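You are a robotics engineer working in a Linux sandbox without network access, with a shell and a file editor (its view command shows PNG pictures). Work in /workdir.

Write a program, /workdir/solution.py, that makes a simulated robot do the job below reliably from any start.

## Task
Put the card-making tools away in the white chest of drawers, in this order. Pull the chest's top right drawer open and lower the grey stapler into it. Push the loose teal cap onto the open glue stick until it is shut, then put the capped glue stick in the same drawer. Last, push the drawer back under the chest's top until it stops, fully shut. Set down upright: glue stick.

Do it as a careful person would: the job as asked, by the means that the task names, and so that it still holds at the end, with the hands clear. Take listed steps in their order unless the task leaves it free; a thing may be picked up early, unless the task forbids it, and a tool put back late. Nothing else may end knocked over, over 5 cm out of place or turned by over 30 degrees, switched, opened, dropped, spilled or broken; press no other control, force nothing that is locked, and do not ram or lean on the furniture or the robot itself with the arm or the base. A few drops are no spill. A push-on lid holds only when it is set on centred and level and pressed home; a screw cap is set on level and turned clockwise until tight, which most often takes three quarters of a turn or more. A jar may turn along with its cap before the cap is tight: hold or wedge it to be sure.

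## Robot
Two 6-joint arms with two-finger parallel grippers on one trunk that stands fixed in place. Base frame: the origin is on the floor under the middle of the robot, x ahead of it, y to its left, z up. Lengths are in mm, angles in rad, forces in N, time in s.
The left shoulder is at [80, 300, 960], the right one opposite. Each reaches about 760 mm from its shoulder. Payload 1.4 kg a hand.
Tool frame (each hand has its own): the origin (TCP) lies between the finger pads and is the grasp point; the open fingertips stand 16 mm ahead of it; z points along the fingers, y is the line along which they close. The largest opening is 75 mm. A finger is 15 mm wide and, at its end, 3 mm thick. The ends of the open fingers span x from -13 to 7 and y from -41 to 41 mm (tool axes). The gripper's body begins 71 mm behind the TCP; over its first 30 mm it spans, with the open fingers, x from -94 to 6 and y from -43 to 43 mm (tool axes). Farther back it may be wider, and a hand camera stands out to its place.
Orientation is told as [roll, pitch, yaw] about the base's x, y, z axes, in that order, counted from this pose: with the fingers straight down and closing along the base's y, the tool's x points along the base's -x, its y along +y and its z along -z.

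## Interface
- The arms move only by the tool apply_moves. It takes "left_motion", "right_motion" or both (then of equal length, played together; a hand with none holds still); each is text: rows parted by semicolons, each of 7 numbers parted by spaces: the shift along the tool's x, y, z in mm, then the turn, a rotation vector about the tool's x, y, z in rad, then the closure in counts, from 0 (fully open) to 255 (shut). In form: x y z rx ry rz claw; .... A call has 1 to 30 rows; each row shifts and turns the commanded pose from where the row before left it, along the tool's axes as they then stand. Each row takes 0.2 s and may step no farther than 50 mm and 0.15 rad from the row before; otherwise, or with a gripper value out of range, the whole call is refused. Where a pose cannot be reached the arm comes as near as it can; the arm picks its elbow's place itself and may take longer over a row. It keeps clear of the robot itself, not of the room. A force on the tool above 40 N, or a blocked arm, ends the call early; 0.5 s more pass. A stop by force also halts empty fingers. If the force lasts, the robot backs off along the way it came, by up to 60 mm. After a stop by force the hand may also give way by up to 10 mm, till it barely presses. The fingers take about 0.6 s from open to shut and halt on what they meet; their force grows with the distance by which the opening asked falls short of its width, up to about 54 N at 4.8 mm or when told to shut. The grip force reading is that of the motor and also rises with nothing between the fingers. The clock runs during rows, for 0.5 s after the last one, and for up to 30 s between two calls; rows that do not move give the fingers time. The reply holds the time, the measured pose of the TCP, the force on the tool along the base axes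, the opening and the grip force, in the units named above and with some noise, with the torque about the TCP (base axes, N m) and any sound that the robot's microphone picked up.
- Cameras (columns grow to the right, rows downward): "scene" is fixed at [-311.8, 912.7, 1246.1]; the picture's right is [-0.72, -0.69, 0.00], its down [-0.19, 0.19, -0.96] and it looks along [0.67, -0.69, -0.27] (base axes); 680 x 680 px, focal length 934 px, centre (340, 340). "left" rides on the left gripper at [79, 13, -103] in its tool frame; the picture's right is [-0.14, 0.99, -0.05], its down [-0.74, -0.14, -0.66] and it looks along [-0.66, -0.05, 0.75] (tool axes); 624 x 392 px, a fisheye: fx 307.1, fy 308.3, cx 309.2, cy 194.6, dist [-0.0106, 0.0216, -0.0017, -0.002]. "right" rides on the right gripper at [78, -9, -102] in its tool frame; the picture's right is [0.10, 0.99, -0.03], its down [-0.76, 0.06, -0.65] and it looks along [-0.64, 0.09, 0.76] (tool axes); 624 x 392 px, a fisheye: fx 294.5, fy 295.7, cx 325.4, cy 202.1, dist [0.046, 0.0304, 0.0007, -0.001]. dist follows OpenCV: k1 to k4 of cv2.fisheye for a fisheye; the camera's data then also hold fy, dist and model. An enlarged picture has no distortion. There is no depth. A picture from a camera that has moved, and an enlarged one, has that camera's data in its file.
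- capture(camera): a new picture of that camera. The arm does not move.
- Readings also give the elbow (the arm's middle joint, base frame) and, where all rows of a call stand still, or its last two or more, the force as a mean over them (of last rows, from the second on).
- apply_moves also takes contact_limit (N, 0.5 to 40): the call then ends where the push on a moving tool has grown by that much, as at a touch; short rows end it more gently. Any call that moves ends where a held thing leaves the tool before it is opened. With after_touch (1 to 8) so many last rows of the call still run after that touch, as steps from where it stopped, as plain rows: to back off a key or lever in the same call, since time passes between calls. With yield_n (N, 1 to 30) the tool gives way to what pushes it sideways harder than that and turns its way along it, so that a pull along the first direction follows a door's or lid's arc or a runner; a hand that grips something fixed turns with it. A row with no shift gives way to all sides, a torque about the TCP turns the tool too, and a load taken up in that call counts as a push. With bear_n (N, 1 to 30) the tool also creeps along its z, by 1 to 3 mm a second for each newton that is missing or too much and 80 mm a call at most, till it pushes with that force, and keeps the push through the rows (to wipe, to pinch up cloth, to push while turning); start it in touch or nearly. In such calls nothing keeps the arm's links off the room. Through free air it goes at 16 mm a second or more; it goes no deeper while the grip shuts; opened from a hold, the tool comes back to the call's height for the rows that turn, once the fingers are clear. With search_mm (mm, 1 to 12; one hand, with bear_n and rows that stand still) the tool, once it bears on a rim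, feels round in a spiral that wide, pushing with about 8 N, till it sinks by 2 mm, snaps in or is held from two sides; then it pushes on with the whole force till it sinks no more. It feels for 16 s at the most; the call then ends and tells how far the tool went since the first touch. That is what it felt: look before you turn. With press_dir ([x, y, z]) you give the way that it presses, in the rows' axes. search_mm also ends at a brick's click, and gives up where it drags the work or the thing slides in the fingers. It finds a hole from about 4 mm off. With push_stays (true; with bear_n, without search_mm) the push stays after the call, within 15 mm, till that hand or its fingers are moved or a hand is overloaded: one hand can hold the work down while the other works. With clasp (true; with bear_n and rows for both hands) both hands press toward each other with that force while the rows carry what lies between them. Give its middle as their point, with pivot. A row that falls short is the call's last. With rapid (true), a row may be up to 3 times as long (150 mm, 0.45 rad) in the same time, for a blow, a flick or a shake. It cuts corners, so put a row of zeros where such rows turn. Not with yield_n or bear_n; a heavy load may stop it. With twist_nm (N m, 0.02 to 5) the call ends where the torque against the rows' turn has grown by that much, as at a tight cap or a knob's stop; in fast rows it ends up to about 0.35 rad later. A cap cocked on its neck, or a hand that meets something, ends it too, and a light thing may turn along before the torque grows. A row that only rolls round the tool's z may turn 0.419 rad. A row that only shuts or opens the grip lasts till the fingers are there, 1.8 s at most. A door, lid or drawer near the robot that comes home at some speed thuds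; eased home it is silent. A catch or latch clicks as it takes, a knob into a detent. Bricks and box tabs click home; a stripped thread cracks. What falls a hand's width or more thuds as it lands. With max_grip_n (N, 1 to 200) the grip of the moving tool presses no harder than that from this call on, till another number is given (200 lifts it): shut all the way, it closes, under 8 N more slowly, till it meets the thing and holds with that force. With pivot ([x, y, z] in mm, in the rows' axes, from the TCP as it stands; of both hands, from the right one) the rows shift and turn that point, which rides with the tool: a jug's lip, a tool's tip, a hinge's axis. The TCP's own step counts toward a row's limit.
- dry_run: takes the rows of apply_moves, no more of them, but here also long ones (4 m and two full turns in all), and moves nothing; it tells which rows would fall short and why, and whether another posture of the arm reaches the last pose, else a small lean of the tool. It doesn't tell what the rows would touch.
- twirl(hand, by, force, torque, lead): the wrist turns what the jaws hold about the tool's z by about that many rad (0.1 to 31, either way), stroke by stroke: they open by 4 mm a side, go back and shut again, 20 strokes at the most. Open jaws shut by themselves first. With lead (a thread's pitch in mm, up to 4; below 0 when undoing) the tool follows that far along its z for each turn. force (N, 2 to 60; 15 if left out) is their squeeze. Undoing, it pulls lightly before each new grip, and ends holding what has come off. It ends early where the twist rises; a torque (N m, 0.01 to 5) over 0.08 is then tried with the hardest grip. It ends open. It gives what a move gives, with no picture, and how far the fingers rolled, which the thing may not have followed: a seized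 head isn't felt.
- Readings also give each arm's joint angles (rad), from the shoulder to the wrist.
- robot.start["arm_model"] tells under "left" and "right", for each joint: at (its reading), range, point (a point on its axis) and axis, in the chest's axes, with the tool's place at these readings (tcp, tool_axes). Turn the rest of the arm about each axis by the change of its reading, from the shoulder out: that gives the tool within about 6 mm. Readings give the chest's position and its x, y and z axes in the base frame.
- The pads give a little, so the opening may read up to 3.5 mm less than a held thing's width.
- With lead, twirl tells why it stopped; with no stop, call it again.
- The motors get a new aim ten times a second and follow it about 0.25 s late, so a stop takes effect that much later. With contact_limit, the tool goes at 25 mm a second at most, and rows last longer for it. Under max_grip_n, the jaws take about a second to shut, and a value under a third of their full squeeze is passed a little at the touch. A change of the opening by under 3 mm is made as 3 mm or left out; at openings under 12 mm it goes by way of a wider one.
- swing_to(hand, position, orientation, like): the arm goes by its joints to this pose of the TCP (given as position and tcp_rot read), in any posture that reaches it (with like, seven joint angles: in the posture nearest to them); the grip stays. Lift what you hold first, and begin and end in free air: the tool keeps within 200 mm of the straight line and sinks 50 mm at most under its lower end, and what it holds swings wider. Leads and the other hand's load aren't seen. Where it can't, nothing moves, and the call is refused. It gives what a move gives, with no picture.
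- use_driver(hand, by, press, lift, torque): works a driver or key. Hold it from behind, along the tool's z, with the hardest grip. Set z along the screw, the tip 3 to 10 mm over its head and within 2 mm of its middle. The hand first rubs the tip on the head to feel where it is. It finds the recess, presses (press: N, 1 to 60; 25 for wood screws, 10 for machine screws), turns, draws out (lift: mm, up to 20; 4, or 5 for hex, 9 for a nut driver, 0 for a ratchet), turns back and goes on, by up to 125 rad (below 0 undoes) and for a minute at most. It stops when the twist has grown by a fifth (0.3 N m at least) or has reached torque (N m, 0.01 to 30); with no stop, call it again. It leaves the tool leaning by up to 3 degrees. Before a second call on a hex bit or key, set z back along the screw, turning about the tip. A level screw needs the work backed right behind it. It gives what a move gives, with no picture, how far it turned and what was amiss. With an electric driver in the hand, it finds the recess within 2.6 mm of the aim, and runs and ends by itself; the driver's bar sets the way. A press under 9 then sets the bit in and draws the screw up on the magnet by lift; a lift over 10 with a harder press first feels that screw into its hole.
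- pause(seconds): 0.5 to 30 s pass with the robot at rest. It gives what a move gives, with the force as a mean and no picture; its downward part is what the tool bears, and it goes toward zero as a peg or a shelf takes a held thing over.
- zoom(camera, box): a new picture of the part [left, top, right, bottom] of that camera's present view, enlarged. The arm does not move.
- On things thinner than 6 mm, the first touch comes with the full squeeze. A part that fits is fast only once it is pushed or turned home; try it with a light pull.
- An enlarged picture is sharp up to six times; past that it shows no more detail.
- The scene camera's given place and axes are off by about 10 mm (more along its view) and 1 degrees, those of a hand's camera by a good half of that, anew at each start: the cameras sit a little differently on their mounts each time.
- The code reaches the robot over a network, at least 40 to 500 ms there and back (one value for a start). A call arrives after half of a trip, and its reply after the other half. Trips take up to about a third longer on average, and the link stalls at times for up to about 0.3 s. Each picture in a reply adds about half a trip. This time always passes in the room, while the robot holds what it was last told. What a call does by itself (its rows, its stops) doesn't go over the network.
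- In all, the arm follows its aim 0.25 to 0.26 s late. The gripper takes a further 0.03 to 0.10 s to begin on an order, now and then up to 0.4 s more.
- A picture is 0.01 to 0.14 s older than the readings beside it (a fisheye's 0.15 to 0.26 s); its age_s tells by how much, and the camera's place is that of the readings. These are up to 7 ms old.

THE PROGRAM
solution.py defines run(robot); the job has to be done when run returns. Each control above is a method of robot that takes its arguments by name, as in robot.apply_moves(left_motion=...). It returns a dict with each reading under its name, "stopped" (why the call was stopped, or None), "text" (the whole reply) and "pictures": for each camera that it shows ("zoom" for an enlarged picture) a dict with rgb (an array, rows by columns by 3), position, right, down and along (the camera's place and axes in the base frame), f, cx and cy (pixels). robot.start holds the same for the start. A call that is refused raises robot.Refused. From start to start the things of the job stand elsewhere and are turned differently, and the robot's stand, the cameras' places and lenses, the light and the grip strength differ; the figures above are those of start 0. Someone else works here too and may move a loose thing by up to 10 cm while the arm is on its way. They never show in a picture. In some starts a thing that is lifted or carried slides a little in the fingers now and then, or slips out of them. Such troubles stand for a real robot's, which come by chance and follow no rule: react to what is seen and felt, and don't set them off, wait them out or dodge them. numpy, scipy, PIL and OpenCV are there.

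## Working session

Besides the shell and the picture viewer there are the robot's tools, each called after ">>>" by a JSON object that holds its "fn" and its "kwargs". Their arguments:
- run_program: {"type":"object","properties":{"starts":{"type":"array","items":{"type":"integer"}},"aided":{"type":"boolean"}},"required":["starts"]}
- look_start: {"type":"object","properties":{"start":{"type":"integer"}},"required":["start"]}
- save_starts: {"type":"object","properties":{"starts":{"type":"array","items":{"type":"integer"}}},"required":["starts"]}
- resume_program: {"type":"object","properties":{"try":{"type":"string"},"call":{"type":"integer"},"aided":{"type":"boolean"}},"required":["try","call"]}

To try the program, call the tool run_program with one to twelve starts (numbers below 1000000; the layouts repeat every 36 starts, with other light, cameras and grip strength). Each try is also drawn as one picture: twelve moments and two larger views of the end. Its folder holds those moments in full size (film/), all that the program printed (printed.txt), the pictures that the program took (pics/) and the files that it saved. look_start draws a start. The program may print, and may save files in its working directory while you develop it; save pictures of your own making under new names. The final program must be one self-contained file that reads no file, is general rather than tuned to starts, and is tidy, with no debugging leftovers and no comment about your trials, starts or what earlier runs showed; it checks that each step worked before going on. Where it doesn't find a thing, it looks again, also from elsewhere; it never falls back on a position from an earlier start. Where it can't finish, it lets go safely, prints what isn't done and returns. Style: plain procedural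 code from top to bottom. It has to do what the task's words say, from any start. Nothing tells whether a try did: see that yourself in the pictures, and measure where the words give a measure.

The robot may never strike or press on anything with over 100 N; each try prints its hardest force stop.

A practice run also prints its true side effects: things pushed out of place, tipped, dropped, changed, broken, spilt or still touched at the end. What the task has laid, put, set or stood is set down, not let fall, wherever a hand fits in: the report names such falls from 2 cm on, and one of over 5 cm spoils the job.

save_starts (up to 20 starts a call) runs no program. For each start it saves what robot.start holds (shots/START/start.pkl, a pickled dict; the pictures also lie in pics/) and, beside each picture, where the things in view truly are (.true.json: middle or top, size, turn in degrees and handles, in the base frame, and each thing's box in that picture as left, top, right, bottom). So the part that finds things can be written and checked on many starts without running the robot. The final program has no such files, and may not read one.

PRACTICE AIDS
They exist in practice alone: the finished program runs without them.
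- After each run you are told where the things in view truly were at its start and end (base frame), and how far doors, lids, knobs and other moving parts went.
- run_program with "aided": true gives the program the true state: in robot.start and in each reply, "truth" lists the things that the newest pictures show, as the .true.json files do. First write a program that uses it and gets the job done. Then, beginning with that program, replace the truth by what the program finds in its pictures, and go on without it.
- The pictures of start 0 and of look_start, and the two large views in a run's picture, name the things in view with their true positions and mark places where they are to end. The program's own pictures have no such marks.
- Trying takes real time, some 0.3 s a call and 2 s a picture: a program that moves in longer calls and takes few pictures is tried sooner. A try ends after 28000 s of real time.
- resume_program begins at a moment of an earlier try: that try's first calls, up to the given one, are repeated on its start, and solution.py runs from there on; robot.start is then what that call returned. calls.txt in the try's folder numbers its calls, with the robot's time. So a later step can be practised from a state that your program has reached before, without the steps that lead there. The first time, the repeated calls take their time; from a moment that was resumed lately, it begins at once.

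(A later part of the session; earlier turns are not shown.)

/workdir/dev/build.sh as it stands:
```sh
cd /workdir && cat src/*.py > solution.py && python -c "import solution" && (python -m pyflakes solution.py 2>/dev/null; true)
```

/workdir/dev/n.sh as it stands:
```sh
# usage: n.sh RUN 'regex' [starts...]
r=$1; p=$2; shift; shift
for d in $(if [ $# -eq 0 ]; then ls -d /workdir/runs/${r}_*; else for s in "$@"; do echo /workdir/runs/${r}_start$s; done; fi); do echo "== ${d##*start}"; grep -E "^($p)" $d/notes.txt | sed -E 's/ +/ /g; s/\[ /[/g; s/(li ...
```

>>> {"fn": "run_program", "kwargs": {"starts": [142,143,144,145,146,147,148,149,150,151,152,153]}}

```text
start 142: the program ran to its end; ended at 452 s after 249 calls; force stops 0; side effects: none; picture: runs/025_start142/film.png
truly, at the start (base frame, mm): top right craft chest drawer middle [724.0, 329.0, 712.0], slid to 0.0 (shut 0.0, open 333.0); stapler middle [573.0, 472.0, 850.0], turned -156.0 degrees; glue stick middle [500.0, 540.0, 877.0], turned -172.0 degrees; stapler arm middle [571.0, 471.0, 875.0], turned to -0.0 degrees (shut 0.0, open 9.0); glue stick cap middle [341.0, 551.0, 851.0], turned -50.0 degrees; top left craft chest drawer middle [465.0, 576.0, 712.0], slid to 0.0 (shut 0.0, open 333.0); dish cloth middle [755.0, 359.0, 835.0], its own corners [[533.0, 345.0, 835.0], [761.0, 145.0, 836.0], [965.0, 371.0, 835.0], [738.0, 569.0, 837.0]], 100% lying open; hole punch lever middle [686.0, 600.0, 891.0], turned to -0.0 degrees (shut 0.0, open 16.0); hole punch middle [693.0, 607.0, 853.0], turned -44.0 degrees
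truly, at the end (base frame, mm): top right craft chest drawer middle [724.0, 329.0, 712.0], slid to -0.0 (shut 0.0, open 333.0); stapler middle [747.0, 305.0, 697.0], turned 162.0 degrees; glue stick middle [624.0, 368.0, 721.0], turned 105.0 degrees; glue stick cap middle [624.0, 368.0, 754.0], turned -130.0 degrees
truly, parts that move: top right craft chest drawer slides from 0 (shut) to 333 (open) mm: 0 at the start, 0 to 234.3 on the way, -0 at the end; stapler arm turns from 0 (shut) to 9 (open) degrees: -0 at the start, -0 to -0 on the way, -0 at the end; top left craft chest drawer slides from 0 (shut) to 333 (open) mm: 0 at the start, 0 to 0 on the way, 0 at the end; hole punch lever turns from 0 (shut) to 16 (open) degrees: -0 at the start, -0 to -0 on the way, -0 at the end; dye pump slides from 0 (shut) to 13 (open) mm: -0 at the start, -0 to -0 on the way, -0 at the end; second right craft chest drawer slides from 0 (shut) to 333 (open) mm: 0 at the start, 0 to 0 on the way, 0 at the end; third right craft chest drawer slides from 0 (shut) to 333 (open) mm: 0 at the start, 0 to 0 on the way, 0 at the end; second left craft chest drawer slides from 0 (shut) to 333 (open) mm: 0 at the start, 0 to 0 on the way, 0 at the end

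start 143: the program ran to its end; ended at 432 s after 243 calls; force stops 0; side effects: none; picture: runs/025_start143/film.png
truly, at the start (base frame, mm): top right craft chest drawer middle [691.0, 291.0, 711.0], slid to 0.0 (shut 0.0, open 333.0); stapler middle [500.0, 447.0, 849.0], turned 115.0 degrees; glue stick middle [483.0, 577.0, 879.0], turned -127.0 degrees; stapler arm middle [500.0, 448.0, 874.0], turned to -0.0 degrees (shut 0.0, open 9.0); glue stick cap middle [323.0, 556.0, 851.0], turned -103.0 degrees; top left craft chest drawer middle [450.0, 555.0, 711.0], slid to 0.0 (shut 0.0, open 333.0)
truly, at the end (base frame, mm): top right craft chest drawer middle [691.0, 291.0, 711.0], slid to -0.0 (shut 0.0, open 333.0); stapler middle [662.0, 271.0, 696.0], turned -32.0 degrees; glue stick middle [662.0, 319.0, 725.0], turned -171.0 degrees; top left craft chest drawer middle [450.0, 555.0, 711.0], slid to 0.0 (shut 0.0, open 333.0)
truly, parts that move: top right craft chest drawer slides from 0 (shut) to 333 (open) mm: 0 at the start, 0 to 232.9 on the way, -0 at the end; stapler arm turns from 0 (shut) to 9 (open) degrees: -0 at the start, -0 to -0 on the way, -0 at the end; top left craft chest drawer slides from 0 (shut) to 333 (open) mm: 0 at the start, 0 to 0 on the way, 0 at the end; dye pump slides from 0 (shut) to 13 (open) mm: -0 at the start, -0 to -0 on the way, -0 at the end; hole punch lever turns from 0 (shut) to 16 (open) degrees: -0 at the start, -0 to -0 on the way, -0 at the end; second right craft chest drawer slides from 0 (shut) to 333 (open) mm: 0 at the start, 0 to 0 on the way, 0 at the end; third right craft chest drawer slides from 0 (shut) to 333 (open) mm: 0 at the start, 0 to 0 on the way,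 0 at the end; brick folder flap turns from 0 (shut) to 178 (open) degrees: -0 at the start, -0 to -0 on the way, -0 at the end

start 144: the program ran to its end; ended at 346 s after 214 calls; force stops 0; side effects: none; picture: runs/025_start144/film.png
truly, at the start (base frame, mm): top right craft chest drawer middle [626.0, 310.0, 717.0], slid to 0.0 (shut 0.0, open 333.0); stapler middle [387.0, 442.0, 855.0], turned 55.0 degrees; glue stick middle [351.0, 506.0, 886.0], turned -15.0 degrees; dish cloth middle [657.0, 340.0, 840.0], its own corners [[436.0, 326.0, 841.0], [663.0, 126.0, 841.0], [868.0, 351.0, 840.0], [641.0, 550.0, 842.0]], 100% lying open; stapler arm middle [388.0, 443.0, 881.0], turned to -0.0 degrees (shut 0.0, open 9.0); hole punch lever middle [590.0, 581.0, 895.0], turned to -0.0 degrees (shut 0.0, open 16.0); hole punch middle [597.0, 588.0, 858.0], turned -44.0 degrees; top left craft chest drawer middle [368.0, 558.0, 717.0], slid to 0.0 (shut 0.0, open 333.0); second right craft chest drawer middle [626.0, 310.0, 544.0], slid to 0.0 (shut 0.0, open 333.0); glue stick cap middle [239.0, 537.0, 858.0], turned -54.0 degrees; second left craft chest drawer middle [368.0, 558.0, 544.0], slid to 0.0 (shut 0.0, open 333.0)
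truly, at the end (base frame, mm): top right craft chest drawer middle [626.0, 310.0, 717.0], slid to -0.0 (shut 0.0, open 333.0); stapler middle [612.0, 274.0, 702.0], turned -24.0 degrees; glue stick middle [549.0, 359.0, 730.0], turned -74.0 degrees; glue stick cap middle [549.0, 359.0, 766.0], turned -171.0 degrees; dish cloth middle [657.0, 340.0, 840.0], its own corners [[436.0, 326.0, 841.0], [663.0, 126.0, 841.0], [868.0, 351.0, 840.0], [641.0, 550.0, 842.0]], 100% lying open; top left craft chest drawer middle [368.0, 558.0, 717.0], slid to 0.0 (shut 0.0, open 333.0); hole punch lever middle [590.0, 581.0, 895.0], turned to -0.0 degrees (shut 0.0, open 16.0); stapler arm middle [613.0, 274.0, 727.0], turned to -0.0 degrees (shut 0.0, open 9.0); hole punch middle [597.0, 588.0, 858.0], turned -44.0 degrees
truly, parts that move: top right craft chest drawer slides from 0 (shut) to 333 (open) mm: 0 at the start, 0 to 210.8 on the way, -0 at the end; stapler arm turns from 0 (shut) to 9 (open) degrees: -0 at the start, -0 to -0 on the way, -0 at the end; hole punch lever turns from 0 (shut) to 16 (open) degrees: -0 at the start, -0 to -0 on the way, -0 at the end; top left craft chest drawer slides from 0 (shut) to 333 (open) mm: 0 at the start, 0 to 0 on the way, 0 at the end; second right craft chest drawer slides from 0 (shut) to 333 (open) mm: 0 at the start, 0 to 0 on the way, 0 at the end; second left craft chest drawer slides from 0 (shut) to 333 (open) mm: 0 at the start, 0 to 0 on the way, 0 at the end; dye pump slides from 0 (shut) to 13 (open) mm: -0 at the start, -0 to -0 on the way, -0 at the end; third right craft chest drawer slides from 0 (shut) to 333 (open) mm: 0 at the start, 0 to 0 on the way, 0 at the end

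start 145: the program ran to its end; ended at 455 s after 278 calls; force stops 0; side effects: none; picture: runs/025_start145/film.png
truly, at the start (base frame, mm): top right craft chest drawer middle [657.0, 298.0, 710.0], slid to 0.0 (shut 0.0, open 333.0); stapler middle [445.0, 478.0, 848.0], turned -115.0 degrees; glue stick middle [333.0, 534.0, 880.0], turned -63.0 degrees; stapler arm middle [444.0, 477.0, 873.0], turned to -0.0 degrees (shut 0.0, open 9.0); glue stick cap middle [267.0, 521.0, 851.0], turned -17.0 degrees; top left craft chest drawer middle [390.0, 536.0, 710.0], slid to 0.0 (shut 0.0, open 333.0); dish cloth middle [687.0, 329.0, 833.0], its own corners [[466.0, 307.0, 833.0], [702.0, 116.0, 834.0], [898.0, 348.0, 833.0], [663.0, 539.0, 835.0]], 100% lying open; hole punch lever middle [581.0, 573.0, 886.0], turned to -0.0 degrees (shut 0.0, open 16.0); hole punch middle [580.0, 583.0, 850.0], turned 6.0 degrees; second left craft chest drawer middle [390.0, 536.0, 536.0], slid to 0.0 (shut 0.0, open 333.0); second right craft chest drawer middle [657.0, 298.0, 536.0], slid to 0.0 (shut 0.0, open 333.0)
truly, at the end (base frame, mm): top right craft chest drawer middle [657.0, 298.0, 710.0], slid to -0.0 (shut 0.0, open 333.0); stapler middle [649.0, 276.0, 695.0], turned 162.0 degrees; glue stick middle [536.0, 321.0, 724.0], turned -162.0 degrees; glue stick cap middle [536.0, 321.0, 762.0], turned -120.0 degrees; hole punch lever middle [581.0, 573.0, 886.0], turned to -0.0 degrees (shut 0.0, open 16.0); top left craft chest drawer middle [390.0, 536.0, 710.0], slid to 0.0 (shut 0.0, open 333.0); dish cloth middle [687.0, 329.0, 833.0], its own corners [[466.0, 307.0, 833.0], [702.0, 116.0, 834.0], [898.0, 348.0, 833.0],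 [663.0, 539.0, 835.0]], 100% lying open; hole punch middle [580.0, 583.0, 850.0], turned 6.0 degrees
truly, parts that move: top right craft chest drawer slides from 0 (shut) to 333 (open) mm: 0 at the start, 0 to 219.8 on the way, -0 at the end; stapler arm turns from 0 (shut) to 9 (open) degrees: -0 at the start, -0 to -0 on the way, -0 at the end; top left craft chest drawer slides from 0 (shut) to 333 (open) mm: 0 at the start, 0 to 0 on the way, 0 at the end; hole punch lever turns from 0 (shut) to 16 (open) degrees: -0 at the start, -0 to -0 on the way, -0 at the end; second left craft chest drawer slides from 0 (shut) to 333 (open) mm: 0 at the start, 0 to 0 on the way, 0 at the end; second right craft chest drawer slides from 0 (shut) to 333 (open) mm: 0 at the start, 0 to 0 on the way, 0 at the end; dye pump slides from 0 (shut) to 13 (open) mm: -0 at the start, -0 to -0 on the way, -0 at the end; third right craft chest drawer slides from 0 (shut) to 333 (open) mm: 0 at the start, 0 to 0 on the way, 0 at the end

start 146: the simulator could not run this start; take another

start 147: the program ran to its end; ended at 428 s after 226 calls; force stops 0; side effects: none; picture: runs/025_start147/film.png
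truly, at the start (base frame, mm): top right craft chest drawer middle [704.0, 493.0, 726.0], slid to 0.0 (shut 0.0, open 333.0); stapler middle [475.0, 603.0, 864.0], turned -143.0 degrees; glue stick middle [408.0, 632.0, 891.0], turned 36.0 degrees; glue stick cap middle [304.0, 703.0, 865.0], turned -71.0 degrees; paper offcut middle [13.0, 675.0, 788.0], its own corners [[-21.0, 624.0, 788.0], [65.0, 708.0, 788.0], [47.0, 726.0, 788.0], [-39.0, 642.0, 788.0]], 100% lying open; dye pump middle [163.0, 877.0, 943.0], slid to -0.0 (shut 0.0, open 13.0); walnut dye bottle middle [172.0, 887.0, 849.0], turned -40.0 degrees; card blank middle [-2.0, 798.0, 788.0], its own corners [[-76.0, 798.0, 788.0], [22.0, 728.0, 788.0], [71.0, 797.0, 788.0], [-26.0, 867.0, 788.0]], 100% lying open; stapler arm middle [474.0, 602.0, 889.0], turned to -0.0 degrees (shut 0.0, open 9.0); top left craft chest drawer middle [428.0, 721.0, 726.0], slid to 0.0 (shut 0.0, open 333.0); tea jug middle [238.0, 977.0, 838.0], turned 49.0 degrees; wooden tray middle [36.0, 961.0, 800.0], turned -43.0 degrees; teaspoon middle [97.0, 1036.0, 795.0], turned -38.0 degrees; second left craft chest drawer middle [428.0, 721.0, 552.0], slid to 0.0 (shut 0.0, open 333.0)
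truly, at the end (base frame, mm): top right craft chest drawer middle [704.0, 493.0, 726.0], slid to -0.0 (shut 0.0, open 333.0); stapler middle [729.0, 460.0, 711.0], turned 165.0 degrees; glue stick middle [622.0, 546.0, 734.0], turned -43.0 degrees
truly, parts that move: top right craft chest drawer slides from 0 (shut) to 333 (open) mm: 0 at the start, 0 to 234.4 on the way, -0 at the end; dye pump slides from 0 (shut) to 13 (open) mm: -0 at the start, -0 to -0 on the way, -0 at the end; stapler arm turns from 0 (shut) to 9 (open) degrees: -0 at the start, -0 to -0 on the way, -0 at the end; top left craft chest drawer slides from 0 (shut) to 333 (open) mm: 0 at the start, 0 to 0 on the way, 0 at the end; second left craft chest drawer slides from 0 (shut) to 333 (open) mm: 0 at the start, 0 to 0 on the way, 0 at the end; second right craft chest drawer slides from 0 (shut) to 333 (open) mm: 0 at the start, 0 to 0 on the way, 0 at the end; third right craft chest drawer slides from 0 (shut) to 333 (open) mm: 0 at the start, 0 to 0 on the way, 0 at the end; hole punch lever turns from 0 (shut) to 16 (open) degrees: -0 at the start, -0 to -0 on the way, -0 at the end

start 148: the program ran to its end; ended at 351 s after 213 calls; force stops 0; side effects: none; picture: runs/025_start148/film.png
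truly, at the start (base frame, mm): top right craft chest drawer middle [743.0, 270.0, 712.0], slid to 0.0 (shut 0.0, open 333.0); stapler middle [548.0, 324.0, 850.0], turned -134.0 degrees; glue stick middle [305.0, 526.0, 877.0], turned -121.0 degrees; stapler arm middle [547.0, 323.0, 875.0], turned to -0.0 degrees (shut 0.0, open 9.0); glue stick cap middle [363.0, 512.0, 851.0], turned -96.0 degrees; top left craft chest drawer middle [484.0, 517.0, 712.0], slid to 0.0 (shut 0.0, open 333.0); dish cloth middle [774.0, 299.0, 835.0], its own corners [[552.0, 285.0, 835.0], [780.0, 86.0, 836.0], [985.0, 311.0, 835.0], [757.0, 510.0, 837.0]], 100% lying open; dye pump middle [217.0, 652.0, 929.0], slid to -0.0 (shut 0.0, open 13.0); walnut dye bottle middle [218.0, 665.0, 835.0], turned -4.0 degrees; hole punch lever middle [704.0, 577.0, 888.0], turned to -0.0 degrees (shut 0.0, open 16.0); second left craft chest drawer middle [484.0, 517.0, 539.0], slid to 0.0 (shut 0.0, open 333.0); hole punch middle [710.0, 584.0, 852.0], turned -37.0 degrees
truly, at the end (base frame, mm): top right craft chest drawer middle [743.0, 270.0, 712.0], slid to -0.0 (shut 0.0, open 333.0); stapler middle [776.0, 242.0, 697.0], turned 161.0 degrees; glue stick middle [649.0, 315.0, 720.0], turned 159.0 degrees; dye pump middle [217.0, 652.0, 929.0], slid to -0.0 (shut 0.0, open 13.0); top left craft chest drawer middle [484.0, 517.0, 712.0], slid to 0.0 (shut 0.0, open 333.0); walnut dye bottle middle [218.0, 665.0, 835.0], turned -4.0 degrees
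truly, parts that move: top right craft chest drawer slides from 0 (shut) to 333 (open) mm: 0 at the start, 0 to 230.9 on the way, -0 at the end; stapler arm turns from 0 (shut) to 9 (open) degrees: -0 at the start, -0 to -0 on the way, -0 at the end; top left craft chest drawer slides from 0 (shut) to 333 (open) mm: 0 at the start, 0 to 0 on the way, 0 at the end; dye pump slides from 0 (shut) to 13 (open) mm: -0 at the start, -0 to -0 on the way, -0 at the end; hole punch lever turns from 0 (shut) to 16 (open) degrees: -0 at the start, -0 to -0 on the way, -0 at the end; second left craft chest drawer slides from 0 (shut) to 333 (open) mm: 0 at the start, 0 to 0 on the way, 0 at the end; leaf folder flap turns from 0 (shut) to 178 (open) degrees: -0 at the start, -0 to -0 on the way, -0 at the end; second right craft chest drawer slides from 0 (shut) to 333 (open) mm: 0 at the start, 0 to 0 on the way, 0 at the end

start 149: the program ran to its end; ended at 736 s after 379 calls; force stops 0; side effects: none; picture: runs/025_start149/film.png
truly, at the start (base frame, mm): top right craft chest drawer middle [325.0, -913.0, 720.0], slid to 0.0 (shut 0.0, open 333.0); stapler middle [542.0, -655.0, 859.0], turned 143.0 degrees; glue stick middle [641.0, -522.0, 886.0], turned 23.0 degrees; paper offcut middle [650.0, -276.0, 783.0], its own corners [[607.0, -232.0, 783.0], [671.0, -334.0, 783.0], [692.0, -320.0, 783.0], [629.0, -219.0, 783.0]], 100% lying open; glue stick cap middle [616.0, -566.0, 860.0], turned -140.0 degrees; tea bag pocket middle [717.0, -192.0, 783.0], its own corners [[669.0, -172.0, 783.0], [707.0, -243.0, 783.0], [765.0, -211.0, 783.0], [727.0, -141.0, 783.0]], 100% lying open; stapler arm middle [541.0, -655.0, 884.0], turned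 to -0.0 degrees (shut 0.0, open 9.0); card blank middle [773.0, -288.0, 783.0], its own corners [[789.0, -216.0, 783.0], [700.0, -296.0, 783.0], [757.0, -359.0, 783.0], [846.0, -279.0, 783.0]], 100% lying open; dye pump middle [798.0, -459.0, 937.0], slid to -0.0 (shut 0.0, open 13.0); tea bag pocket middle [797.0, -123.0, 783.0], its own corners [[797.0, -71.0, 783.0], [746.0, -133.0, 783.0], [796.0, -175.0, 783.0], [848.0, -113.0, 783.0]], 100% lying open; walnut dye bottle middle [810.0, -466.0, 844.0], turned -118.0 degrees
truly, at the end (base frame, mm): top right craft chest drawer middle [325.0, -913.0, 720.0], slid to -0.0 (shut 0.0, open 333.0); glue stick middle [320.0, -848.0, 733.0], turned -8.0 degrees
truly, parts that move: top right craft chest drawer slides from 0 (shut) to 333 (open) mm: 0 at the start, 0 to 210 on the way, -0 at the end; stapler arm turns from 0 (shut) to 9 (open) degrees: -0 at the start, -0 to 3.8 on the way, -0 at the end; dye pump slides from 0 (shut) to 13 (open) mm: -0 at the start, -0 to -0 on the way, -0 at the end; second right craft chest drawer slides from 0 (shut) to 333 (open) mm: 0 at the start, 0 to 0 on the way, 0 at the end; top left craft chest drawer slides from 0 (shut) to 333 (open) mm: 0 at the start, 0 to 0 on the way, 0 at the end; third right craft chest drawer slides from 0 (shut) to 333 (open) mm: 0 at the start, 0 to 0 on the way, 0 at the end; brick folder flap turns from 0 (shut) to 178 (open) degrees: -0 at the start, -0 to -0 on the way, -0 at the end; wave folder flap turns from 0 (shut) to 178 (open) degrees: -0 at the start, -0 to -0 on the way, -0 at the end

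start 150: the program ran to its end; ended at 406 s after 251 calls; force stops 0; side effects: none; picture: runs/025_start150/film.png
truly, at the start (base frame, mm): top right craft chest drawer middle [287.0, -870.0, 725.0], slid to 0.0 (shut 0.0, open 333.0); stapler middle [383.0, -636.0, 864.0], turned -78.0 degrees; glue stick middle [538.0, -552.0, 894.0], turned 28.0 degrees; paper offcut middle [536.0, -200.0, 788.0], its own corners [[489.0, -161.0, 788.0], [564.0, -255.0, 788.0], [583.0, -239.0, 788.0], [508.0, -146.0, 788.0]], 100% lying open; glue stick cap middle [528.0, -479.0, 866.0], turned -152.0 degrees; tea bag pocket middle [593.0, -108.0, 788.0], its own corners [[543.0, -94.0, 788.0], [588.0, -160.0, 788.0], [643.0, -122.0, 788.0], [597.0, -57.0, 788.0]], 100% lying open; card blank middle [660.0, -197.0, 788.0], its own corners [[667.0, -124.0, 788.0], [588.0, -214.0, 788.0], [652.0, -270.0, 788.0], [731.0, -180.0, 788.0]], 100% lying open; dye pump middle [714.0, -365.0, 942.0], slid to -0.0 (shut 0.0, open 13.0); walnut dye bottle middle [719.0, -377.0, 849.0], turned -158.0 degrees; stapler arm middle [383.0, -637.0, 889.0], turned to -0.0 degrees (shut 0.0, open 9.0); top left craft chest drawer middle [541.0, -618.0, 725.0], slid to 0.0 (shut 0.0, open 333.0); tea bag pocket middle [664.0, -31.0, 788.0], its own corners [[658.0, 21.0, 788.0], [614.0, -46.0, 788.0], [669.0, -82.0, 788.0], [713.0, -16.0, 788.0]], 100% lying open; tea bag pocket middle [727.0, -102.0, 788.0], its own corners [[739.0, -51.0, 788.0], [675.0, -99.0, 788.0], [715.0, -152.0, 788.0], [779.0, -104.0, 788.0]], 100% lying open; wooden tray middle [816.0, -242.0, 799.0], turned -131.0 degrees; paper offcut middle [789.0, -135.0, 788.0], its own corners [[797.0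, -105.0, 788.0], [764.0, -155.0, 788.0], [780.0, -166.0, 788.0], [813.0, -116.0, 788.0]], 100% lying open; tea jug middle [826.0, -445.0, 838.0], turned -36.0 degrees
truly, at the end (base frame, mm): top right craft chest drawer middle [287.0, -870.0, 725.0], slid to -0.0 (shut 0.0, open 333.0); stapler middle [240.0, -866.0, 711.0], turned -115.0 degrees; glue stick middle [346.0, -787.0, 737.0], turned -77.0 degrees; paper offcut middle [536.0, -200.0, 788.0], its own corners [[489.0, -161.0, 788.0], [564.0, -255.0, 788.0], [583.0, -239.0, 788.0], [508.0, -146.0, 788.0]], 100% lying open; dye pump middle [714.0, -365.0, 942.0], slid to -0.0 (shut 0.0, open 13.0)
truly, parts that move: top right craft chest drawer slides from 0 (shut) to 333 (open) mm: 0 at the start, 0 to 208.3 on the way, -0 at the end; dye pump slides from 0 (shut) to 13 (open) mm: -0 at the start, -0 to -0 on the way, -0 at the end; stapler arm turns from 0 (shut) to 9 (open) degrees: -0 at the start, -0 to -0 on the way, -0 at the end; top left craft chest drawer slides from 0 (shut) to 333 (open) mm: 0 at the start, 0 to 0 on the way, 0 at the end; second right craft chest drawer slides from 0 (shut) to 333 (open) mm: 0 at the start, 0 to 0 on the way, 0 at the end; third right craft chest drawer slides from 0 (shut) to 333 (open) mm: 0 at the start, 0 to 0 on the way, 0 at the end; brick folder flap turns from 0 (shut) to 178 (open) degrees: -0 at the start, -0 to -0 on the way, -0 at the end; wave folder flap turns from 0 (shut) to 178 (open) degrees: -0 at the start, -0 to -0 on the way, -0 at the end

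start 151: the program ran to its end; ended at 385 s after 230 calls; force stops 0; side effects: none; picture: runs/025_start151/film.png
truly, at the start (base frame, mm): top right craft chest drawer middle [702.0, 262.0, 716.0], slid to 0.0 (shut 0.0, open 333.0); stapler middle [472.0, 460.0, 855.0], turned -76.0 degrees; glue stick middle [386.0, 420.0, 885.0], turned -78.0 degrees; stapler arm middle [472.0, 458.0, 880.0], turned to -0.0 degrees (shut 0.0, open 9.0); dish cloth middle [736.0, 288.0, 839.0], its own corners [[515.0, 299.0, 840.0], [719.0, 75.0, 840.0], [947.0, 277.0, 839.0], [743.0, 499.0, 841.0]], 100% lying open; glue stick cap middle [334.0, 526.0, 857.0], turned -9.0 degrees; top left craft chest drawer middle [472.0, 537.0, 716.0], slid to 0.0 (shut 0.0, open 333.0); hole punch lever middle [695.0, 535.0, 895.0], turned to -0.0 degrees (shut 0.0, open 16.0); hole punch middle [703.0, 542.0, 857.0], turned -50.0 degrees; second right craft chest drawer middle [702.0, 262.0, 543.0], slid to 0.0 (shut 0.0, open 333.0); second left craft chest drawer middle [472.0, 536.0, 543.0], slid to 0.0 (shut 0.0, open 333.0)
truly, at the end (base frame, mm): top right craft chest drawer middle [702.0, 262.0, 716.0], slid to -0.0 (shut 0.0, open 333.0); stapler middle [698.0, 249.0, 701.0], turned 155.0 degrees; glue stick middle [599.0, 318.0, 729.0], turned -132.0 degrees; glue stick cap middle [599.0, 318.0, 765.0], turned -94.0 degrees; top left craft chest drawer middle [472.0, 537.0, 716.0], slid to 0.0 (shut 0.0, open 333.0)
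truly, parts that move: top right craft chest drawer slides from 0 (shut) to 333 (open) mm: 0 at the start, 0 to 236.1 on the way, -0 at the end; stapler arm turns from 0 (shut) to 9 (open) degrees: -0 at the start, -0 to -0 on the way, -0 at the end; top left craft chest drawer slides from 0 (shut) to 333 (open) mm: 0 at the start, 0 to 0 on the way, 0 at the end; hole punch lever turns from 0 (shut) to 16 (open) degrees: -0 at the start, -0 to -0 on the way, -0 at the end; second right craft chest drawer slides from 0 (shut) to 333 (open) mm: 0 at the start, 0 to 0 on the way, 0 at the end; second left craft chest drawer slides from 0 (shut) to 333 (open) mm: 0 at the start, 0 to 0 on the way, 0 at the end; dye pump slides from 0 (shut) to 13 (open) mm: -0 at the start, -0 to -0 on the way, -0 at the end; third right craft chest drawer slides from 0 (shut) to 333 (open) mm: 0 at the start, 0 to 0 on the way, 0 at the end

start 152: the program ran to its end; ended at 496 s after 264 calls; force stops 0; side effects: none; picture: runs/025_start152/film.png
truly, at the start (base frame, mm): top right craft chest drawer middle [698.0, 304.0, 714.0], slid to 0.0 (shut 0.0, open 333.0); stapler middle [480.0, 424.0, 853.0], turned -102.0 degrees; glue stick middle [274.0, 534.0, 883.0], turned 150.0 degrees; stapler arm middle [480.0, 423.0, 878.0], turned to -0.0 degrees (shut 0.0, open 9.0); glue stick cap middle [324.0, 542.0, 855.0], turned -58.0 degrees; top left craft chest drawer middle [448.0, 560.0, 714.0], slid to 0.0 (shut 0.0, open 333.0); dish cloth middle [730.0, 333.0, 838.0], its own corners [[508.0, 326.0, 838.0], [730.0, 119.0, 839.0], [941.0, 338.0, 838.0], [720.0, 544.0, 839.0]], 100% lying open; hole punch lever middle [670.0, 576.0, 893.0], turned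 to -0.0 degrees (shut 0.0, open 16.0); hole punch middle [677.0, 583.0, 855.0], turned -46.0 degrees; second left craft chest drawer middle [447.0, 560.0, 541.0], slid to 0.0 (shut 0.0, open 333.0)
truly, at the end (base frame, mm): top right craft chest drawer middle [698.0, 304.0, 714.0], slid to -0.0 (shut 0.0, open 333.0); stapler middle [692.0, 293.0, 700.0], turned 160.0 degrees; glue stick middle [617.0, 360.0, 727.0], turned 65.0 degrees; glue stick cap middle [617.0, 360.0, 762.0], turned -140.0 degrees; top left craft chest drawer middle [448.0, 560.0, 714.0], slid to 0.0 (shut 0.0, open 333.0)
truly, parts that move: top right craft chest drawer slides from 0 (shut) to 333 (open) mm: 0 at the start, 0 to 236.2 on the way, -0 at the end; stapler arm turns from 0 (shut) to 9 (open) degrees: -0 at the start, -0 to -0 on the way, -0 at the end; top left craft chest drawer slides from 0 (shut) to 333 (open) mm: 0 at the start, 0 to 0 on the way, 0 at the end; hole punch lever turns from 0 (shut) to 16 (open) degrees: -0 at the start, -0 to -0 on the way, -0 at the end; second left craft chest drawer slides from 0 (shut) to 333 (open) mm: 0 at the start, 0 to 0 on the way, 0 at the end; dye pump slides from 0 (shut) to 13 (open) mm: -0 at the start, -0 to -0 on the way, -0 at the end; second right craft chest drawer slides from 0 (shut) to 333 (open) mm: 0 at the start, 0 to 0 on the way, 0 at the end; third right craft chest drawer slides from 0 (shut) to 333 (open) mm: 0 at the start, 0 to 0 on the way, 0 at the end

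start 153: the program ran to its end; ended at 448 s after 232 calls; force stops 0; side effects: none; picture: runs/025_start153/film.png
truly, at the start (base frame, mm): top right craft chest drawer middle [746.0, 416.0, 724.0], slid to 0.0 (shut 0.0, open 333.0); stapler middle [500.0, 557.0, 863.0], turned 61.0 degrees; glue stick middle [416.0, 740.0, 890.0], turned 147.0 degrees; paper offcut middle [78.0, 672.0, 787.0], its own corners [[39.0, 625.0, 787.0], [133.0, 699.0, 787.0], [117.0, 719.0, 787.0], [23.0, 644.0, 787.0]], 100% lying open; glue stick cap middle [353.0, 667.0, 863.0], turned -40.0 degrees; dye pump middle [240.0, 831.0, 941.0], slid to -0.0 (shut 0.0, open 13.0); card blank middle [76.0, 795.0, 787.0], its own corners [[3.0, 804.0, 787.0], [92.0, 724.0, 787.0], [149.0, 787.0, 787.0], [59.0, 867.0, 787.0]], 100% lying open; walnut dye bottle middle [246.0, 843.0, 848.0], turned -27.0 degrees; tea bag pocket middle [-13.0, 729.0, 787.0], its own corners [[-28.0, 679.0, 787.0], [38.0, 725.0, 787.0], [1.0, 779.0, 787.0], [-65.0, 734.0, 787.0]], 100% lying open; tea bag pocket middle [-19.0, 864.0, 787.0], its own corners [[-69.0, 876.0, 787.0], [-22.0, 812.0, 787.0], [32.0, 851.0, 787.0], [-16.0, 915.0, 787.0]], 100% lying open; tea jug middle [311.0, 940.0, 837.0], turned 74.0 degrees; tea bag pocket middle [-90.0, 801.0, 787.0], its own corners [[-142.0, 796.0, 787.0], [-75.0, 751.0, 787.0], [-39.0, 806.0, 787.0], [-105.0, 851.0, 787.0]], 100% lying open; stapler arm middle [501.0, 558.0, 888.0], turned to -0.0 degrees (shut 0.0, open 9.0); wooden tray middle [131.0, 954.0, 798.0], turned -49.0 degrees; paper offcut middle [15.0, 925.0, 787.0], its own corners [[-15.0, 933.0, 787.0], [35.0, 900.0, 787.0], [46.0, 916.0, 787.0], [-4.0, 950.0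, 787.0]], 100% lying open; top left craft chest drawer middle [496.0, 673.0, 724.0], slid to 0.0 (shut 0.0, open 333.0)
truly, at the end (base frame, mm): top right craft chest drawer middle [576.0, 251.0, 724.0], slid to 236.8 (shut 0.0, open 333.0); stapler middle [500.0, 557.0, 863.0], turned 61.0 degrees; top right craft chest drawer inside top [616.0, 290.0, 690.0], turned -46.0 degrees; glue stick middle [416.0, 740.0, 890.0], turned 147.0 degrees; stapler arm middle [501.0, 558.0, 888.0], turned to -0.0 degrees (shut 0.0, open 9.0); glue stick cap middle [353.0, 667.0, 863.0], turned -40.0 degrees
truly, parts that move: top right craft chest drawer slides from 0 (shut) to 333 (open) mm: 0 at the start, 0 to 236.8 on the way, 236.8 at the end; dye pump slides from 0 (shut) to 13 (open) mm: -0 at the start, -0 to -0 on the way, -0 at the end; stapler arm turns from 0 (shut) to 9 (open) degrees: -0 at the start, -0 to -0 on the way, -0 at the end; top left craft chest drawer slides from 0 (shut) to 333 (open) mm: 0 at the start, 0 to 0 on the way, 0 at the end; second right craft chest drawer slides from 0 (shut) to 333 (open) mm: 0 at the start, 0 to 0 on the way, 0 at the end; third right craft chest drawer slides from 0 (shut) to 333 (open) mm: 0 at the start, 0 to 0 on the way, 0 at the end; hole punch lever turns from 0 (shut) to 16 (open) degrees: -0 at the start, -0 to -0 on the way, -0 at the end; second left craft chest drawer slides from 0 (shut) to 333 (open) mm: 0 at the start, 0 to 0 on the way, 0 at the end
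Not done: put the stapler in, cap the glue stick, put the glue stick in, shut the drawer (the stapler does not keep still).
```

View /workdir/runs/025_start153/film.png

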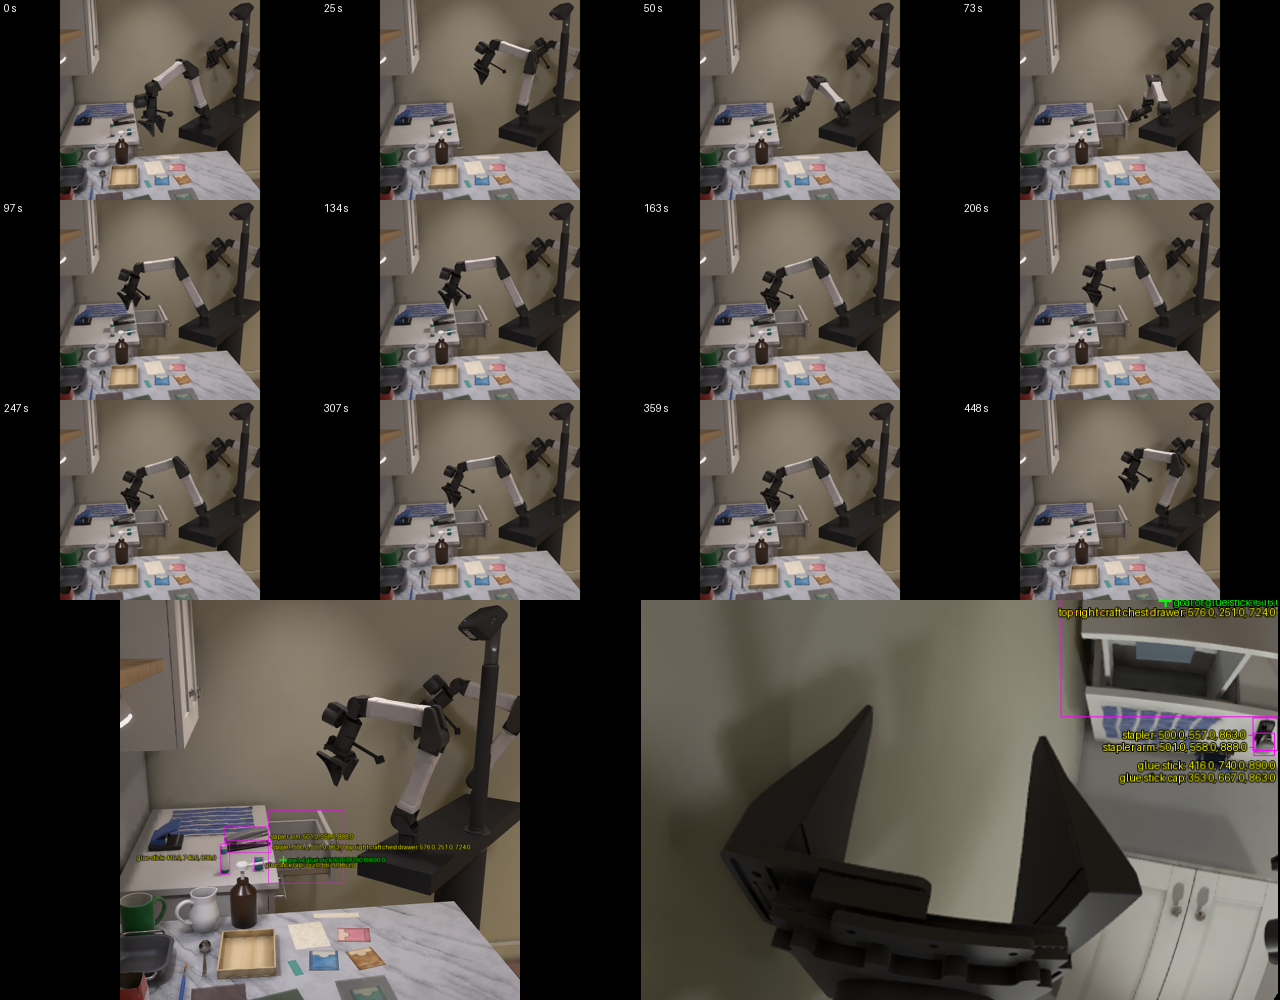

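```bash
cd /workdir && ls runs/025_start153/pics | grep png | tr '\n' ' ' | cut -c1-900; echo; sed -n 55,85p runs/025_start153/calls.txt | cut -c1-140; cat dev/sheet.py
```

```text
000_left.png 000_right.png 000_scene.png 005_left.png 007_left.png 010_left.png 012_left.png 014_left.png 017_left.png 019_left.png 021_left.png 024_left.png 026_left.png 028_left.png 031_left.png 066_left.png 068_left.png 072_left.png 074_left.png 079_left.png 083_left.png 085_left.png 091_left.png 095_left.png 097_left.png 101_left.png 104_left.png 107_left.png 110_left.png 115_left.png 118_left.png 121_left.png 125_left.png 127_left.png 131_left.png 134_left.png 137_left.png 140_left.png 144_left.png 146_left.png 149_left.png 154_left.png 156_left.png 163_left.png 166_left.png 169_left.png 174_left.png 178_left.png 180_left.png 183_left.png 187_left.png 189_left.png 192_left.png 197_left.png 199_left.png 204_left.png 207_left.png 209_left.png 214_left.png 217_left.png 219_left.png 222_left.png 226_left.png 228_left.png 231_left.png 236_left.png 238_left.png 241_left.png 244_left.png 2

55 90.0 s capture
56 96.7 s apply_moves
57 97.5 s apply_moves
58 97.5 s capture
59 101.2 s apply_moves
60 101.3 s capture
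61 107.3 s apply_moves
62 108.5 s apply_moves
63 109.4 s apply_moves
64 109.5 s capture
65 110.8 s apply_moves
66 115.0 s apply_moves
67 115.0 s capture
68 118.7 s apply_moves
69 118.8 s capture
70 125.2 s apply_moves
71 126.6 s apply_moves
72 127.6 s apply_moves
73 128.5 s apply_moves
74 128.6 s capture
75 129.7 s apply_moves
76 133.9 s apply_moves
77 133.9 s capture
78 137.6 s apply_moves
79 137.7 s capture
80 144.1 s apply_moves
81 145.3 s apply_moves
82 145.3 s capture
83 146.4 s apply_moves
84 150.6 s apply_moves
85 150.7 s capture
import sys,os
from PIL import Image, ImageDraw
def sheet(files,n,w,name='/workdir/v.png'):
    ims=[Image.open(f).convert('RGB') if isinstance(f,str) else Image.fromarray(f) for f in files]
    ims=[im.resize((w,int(im.height*w/im.width)),Image.LANCZOS) for im in ims]
    hs=[max(im.height for im in ims[i:i+n]) for i in range(0,len(ims),n)]
    S=Image.new('RGB',(n*w,sum(hs)))
    for k,im in enumerate(ims):
        if isinstance(files[k],str): ImageDraw.Draw(im).text((3,3),os.path.basename(files[k])[:-4],fill=(255,255,0),font_size=14)
        S.paste(im,((k%n)*w,sum(hs[:k//n])))
    S.save(name)
if __name__=='__main__': sheet(sys.argv[3:],int(sys.argv[1]),int(sys.argv[2]))
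```

```bash
cd /workdir && cp solution.py dev/solution_025.py && sh dev/build.sh && python dev/sheet.py 3 420 runs/025_start153/pics/0{72,74,79,91}_left.png runs/025_start153/pics/1{01,10}_left.png
```

```text
(no output)
```

View /workdir/v.png

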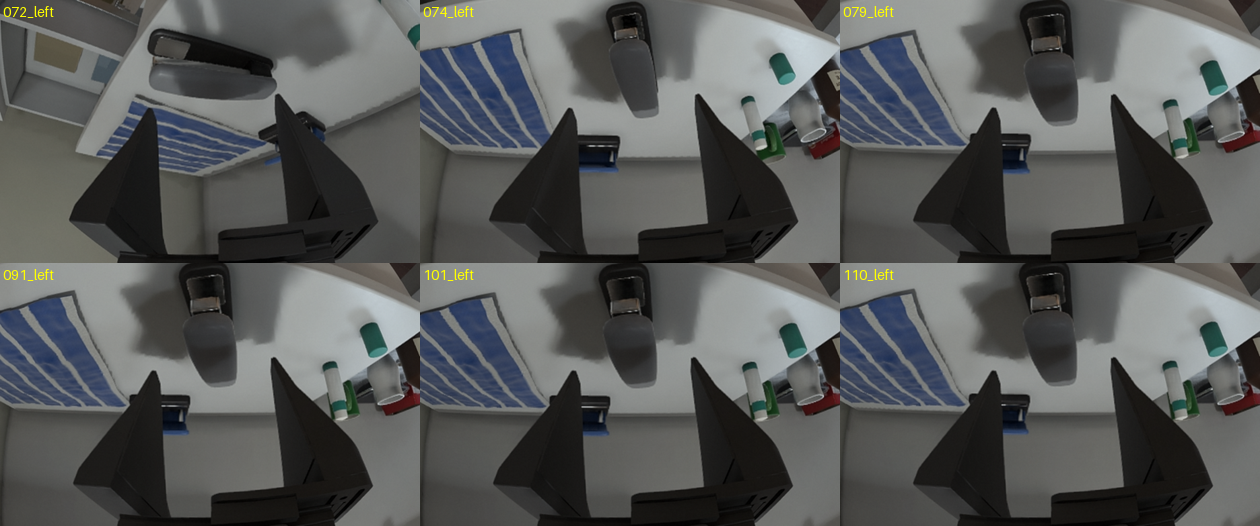

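>>> {"fn": "run_program", "kwargs": {"starts": [153,149], "aided": true}}

```text
start 153: the program ran to its end; ended at 404 s after 226 calls; force stops 0; side effects: none; picture: runs/026_start153/film.png
truly, at the start (base frame, mm): top right craft chest drawer middle [746.0, 416.0, 724.0], slid to 0.0 (shut 0.0, open 333.0); stapler middle [500.0, 557.0, 863.0], turned 61.0 degrees; glue stick middle [416.0, 740.0, 890.0], turned 147.0 degrees; paper offcut middle [78.0, 672.0, 787.0], its own corners [[39.0, 625.0, 787.0], [133.0, 699.0, 787.0], [117.0, 719.0, 787.0], [23.0, 644.0, 787.0]], 100% lying open; glue stick cap middle [353.0, 667.0, 863.0], turned -40.0 degrees; dye pump middle [240.0, 831.0, 941.0], slid to -0.0 (shut 0.0, open 13.0); card blank middle [76.0, 795.0, 787.0], its own corners [[3.0, 804.0, 787.0], [92.0, 724.0, 787.0], [149.0, 787.0, 787.0], [59.0, 867.0, 787.0]], 100% lying open; walnut dye bottle middle [246.0, 843.0, 848.0], turned -27.0 degrees; tea bag pocket middle [-13.0, 729.0, 787.0], its own corners [[-28.0, 679.0, 787.0], [38.0, 725.0, 787.0], [1.0, 779.0, 787.0], [-65.0, 734.0, 787.0]], 100% lying open; tea bag pocket middle [-19.0, 864.0, 787.0], its own corners [[-69.0, 876.0, 787.0], [-22.0, 812.0, 787.0], [32.0, 851.0, 787.0], [-16.0, 915.0, 787.0]], 100% lying open; tea jug middle [311.0, 940.0, 837.0], turned 74.0 degrees; tea bag pocket middle [-90.0, 801.0, 787.0], its own corners [[-142.0, 796.0, 787.0], [-75.0, 751.0, 787.0], [-39.0, 806.0, 787.0], [-105.0, 851.0, 787.0]], 100% lying open; stapler arm middle [501.0, 558.0, 888.0], turned to -0.0 degrees (shut 0.0, open 9.0); wooden tray middle [131.0, 954.0, 798.0], turned -49.0 degrees; paper offcut middle [15.0, 925.0, 787.0], its own corners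 [[-15.0, 933.0, 787.0], [35.0, 900.0, 787.0], [46.0, 916.0, 787.0], [-4.0, 950.0, 787.0]], 100% lying open; top left craft chest drawer middle [496.0, 673.0, 724.0], slid to 0.0 (shut 0.0, open 333.0)
truly, at the end (base frame, mm): top right craft chest drawer middle [577.0, 251.0, 724.0], slid to 236.2 (shut 0.0, open 333.0); stapler middle [570.0, 570.0, 863.0], turned 49.0 degrees; glue stick middle [416.0, 740.0, 890.0], turned 147.0 degrees; glue stick cap middle [353.0, 667.0, 863.0], turned -40.0 degrees; stapler arm middle [571.0, 571.0, 888.0], turned to -0.0 degrees (shut 0.0, open 9.0)
truly, parts that move: top right craft chest drawer slides from 0 (shut) to 333 (open) mm: 0 at the start, 0 to 236.2 on the way, 236.2 at the end; dye pump slides from 0 (shut) to 13 (open) mm: -0 at the start, -0 to -0 on the way, -0 at the end; stapler arm turns from 0 (shut) to 9 (open) degrees: -0 at the start, -0 to -0 on the way, -0 at the end; top left craft chest drawer slides from 0 (shut) to 333 (open) mm: 0 at the start, 0 to 0 on the way, 0 at the end; second right craft chest drawer slides from 0 (shut) to 333 (open) mm: 0 at the start, 0 to 0 on the way, 0 at the end; third right craft chest drawer slides from 0 (shut) to 333 (open) mm: 0 at the start, 0 to 0 on the way, 0 at the end; hole punch lever turns from 0 (shut) to 16 (open) degrees: -0 at the start, -0 to -0 on the way, -0 at the end; second left craft chest drawer slides from 0 (shut) to 333 (open) mm: 0 at the start, 0 to 0 on the way, 0 at the end
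MISHAP stow_stapler the stapler does not keep still
MISHAP stow_stapler the stapler does not keep still
MISHAP stow_stapler the stapler does not keep still
MISHAP stow_stapler the stapler does not keep still
MISHAP stow_stapler the stapler does not keep still
Not done: put the stapler in, cap the glue stick, put the glue stick in, shut the drawer (the stapler does not keep still).

start 149: the program ran to its end; ended at 601 s after 303 calls; force stops 0; side effects: none; picture: runs/026_start149/film.png
truly, at the start (base frame, mm): top right craft chest drawer middle [325.0, -913.0, 720.0], slid to 0.0 (shut 0.0, open 333.0); stapler middle [542.0, -655.0, 859.0], turned 143.0 degrees; glue stick middle [641.0, -522.0, 886.0], turned 23.0 degrees; paper offcut middle [650.0, -276.0, 783.0], its own corners [[607.0, -232.0, 783.0], [671.0, -334.0, 783.0], [692.0, -320.0, 783.0], [629.0, -219.0, 783.0]], 100% lying open; glue stick cap middle [616.0, -566.0, 860.0], turned -140.0 degrees; tea bag pocket middle [717.0, -192.0, 783.0], its own corners [[669.0, -172.0, 783.0], [707.0, -243.0, 783.0], [765.0, -211.0, 783.0], [727.0, -141.0, 783.0]], 100% lying open; stapler arm middle [541.0, -655.0, 884.0], turned to -0.0 degrees (shut 0.0, open 9.0); card blank middle [773.0, -288.0, 783.0], its own corners [[789.0, -216.0, 783.0], [700.0, -296.0, 783.0], [757.0, -359.0, 783.0], [846.0, -279.0, 783.0]], 100% lying open; dye pump middle [798.0, -459.0, 937.0], slid to -0.0 (shut 0.0, open 13.0); tea bag pocket middle [797.0, -123.0, 783.0], its own corners [[797.0, -71.0, 783.0], [746.0, -133.0, 783.0], [796.0, -175.0, 783.0], [848.0, -113.0, 783.0]], 100% lying open; walnut dye bottle middle [810.0, -466.0, 844.0], turned -118.0 degrees
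truly, at the end (base frame, mm): top right craft chest drawer middle [325.0, -913.0, 720.0], slid to -0.0 (shut 0.0, open 333.0); stapler middle [245.0, -911.0, 706.0], turned 16.0 degrees; glue stick middle [331.0, -857.0, 733.0], turned -110.0 degrees
truly, parts that move: top right craft chest drawer slides from 0 (shut) to 333 (open) mm: 0 at the start, 0 to 207.6 on the way, -0 at the end; stapler arm turns from 0 (shut) to 9 (open) degrees: -0 at the start, -0 to -0 on the way, -0 at the end; dye pump slides from 0 (shut) to 13 (open) mm: -0 at the start, -0 to -0 on the way, -0 at the end; second right craft chest drawer slides from 0 (shut) to 333 (open) mm: 0 at the start, 0 to 0 on the way, 0 at the end; top left craft chest drawer slides from 0 (shut) to 333 (open) mm: 0 at the start, 0 to 0 on the way, 0 at the end; third right craft chest drawer slides from 0 (shut) to 333 (open) mm: 0 at the start, 0 to 0 on the way, 0 at the end; brick folder flap turns from 0 (shut) to 178 (open) degrees: -0 at the start, -0 to -0 on the way, -0 at the end; wave folder flap turns from 0 (shut) to 178 (open) degrees: -0 at the start, -0 to -0 on the way, -0 at the end
```

```bash
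cd /workdir && W=110 sh dev/n.sh 026 'stapler|fit|in place|move|astride|calibrate' 153 | head -36; W=120 sh dev/n.sh 026 'STEP|move|MISHAP|in place|put|carry|astride' 149
```

```text
== 153
calibrate 1489 1778 0.69 [0 0.3 0.05 -3.12 2.62 0.14] [0.15 0.51 0.33 -0.18 0.16 -0.37] 1.51
stapler 0.84 [511.58 563.3 845.61 1.05]
fit [513.5 565.94 844.23 1.07] 0.98
stapler 0.76 [511.63 567.54 845.61 1.05]
fit [511.57 566.2 845.6 1.08] 0.97
move stapler 0.5 0.09 0.72
fit [511.57 566.2 845.6 1.08] 0.
in place None
stapler 0.71 [579.68 579.36 845.61 0.84]
fit [581.78 579.63 845.38 0.85] 1.
move stapler 0.6 0.18 1.03
fit [581.78 579.63 845.38 0.85] 0.
in place None
stapler 0.65 [581.77 577.21 845.61 0.84]
fit [583.24 579.84 845.11 0.85] 0.98
move stapler 0.6 0.22 1.08
fit [583.42 580.05 845.12 0.86] 0.55
in place None
stapler 0.69 [581.77 577.21 845.61 0.84]
fit [582.96 580.01 845.61 0.85] 0.97
move stapler 0.6 0.22 1.08
fit [582.61 579.6 845.59 0.85] 0.34
in place None
stapler 0.71 [581.83 581.45 845.61 0.84]
fit [582.46 580.66 845.64 0.85] 0.97
move stapler 0.6 0.22 1.07
fit [582.33 580.5 845.63 0.85] 0.29
in place None
stapler 0.67 [581.77 577.21 845.61 0.84]
fit [583.19 579.91 845.62 0.85] 0.97
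move stapler 0.6 0.23 1.08
fit [583.75 580.56 845.65 0.86] 0.29
in place None
stapler 0.69 [581.77 577.21 845.61 0.84]
fit [582.82 580.03 845.6 0.85] 0.97
== 149
STEP survey
STEP open_drawer
STEP stow_stapler
move stapler 0.7 0.25 1.58
in place None
move stapler 0.6 0.17 1.5
in place [2.56 -0.52 0.1 ]
astride [0.07 -0.02 -6.23]
in place [0.9 -0.17 0.04]
put 1.34 0.6 [52 130 -50.] -0.38
carry 0.09 0 0 0 0.5
STEP cap_stick
move glue stick 0.8 0.46 1.9
in place [-0.9 1.24 0.44]
astride [-0.31 0.8 -4.66]
in place [2.92 1.26 -0.64]
put 1.44 0.8 [-259 273 107.] 1.71
carry 0 0 50 0 0.15
move cap 0.7 0.27 1.7
in place [0.18 1.83 0.58]
astride [-1.52 2.08 -5.26]
in place [1.23 -0.05 -0.22]
put 1.43 0.7 [-379 273 107.] 1.92
carry 0.01 0 0 0 0.5
move cap 0.5 0.12 0.25
in place [2.04 0.73 0.41]
astride [-0.6 1.48 -7.93]
in place [-1.49 0.73 0.89]
carry 0.06 0 0 0 0.85
STEP stow_stick
put 0.13 0.53 [-52 140 -50.] 0.04
carry 0 0 0 0 0.5
STEP shut_drawer
```

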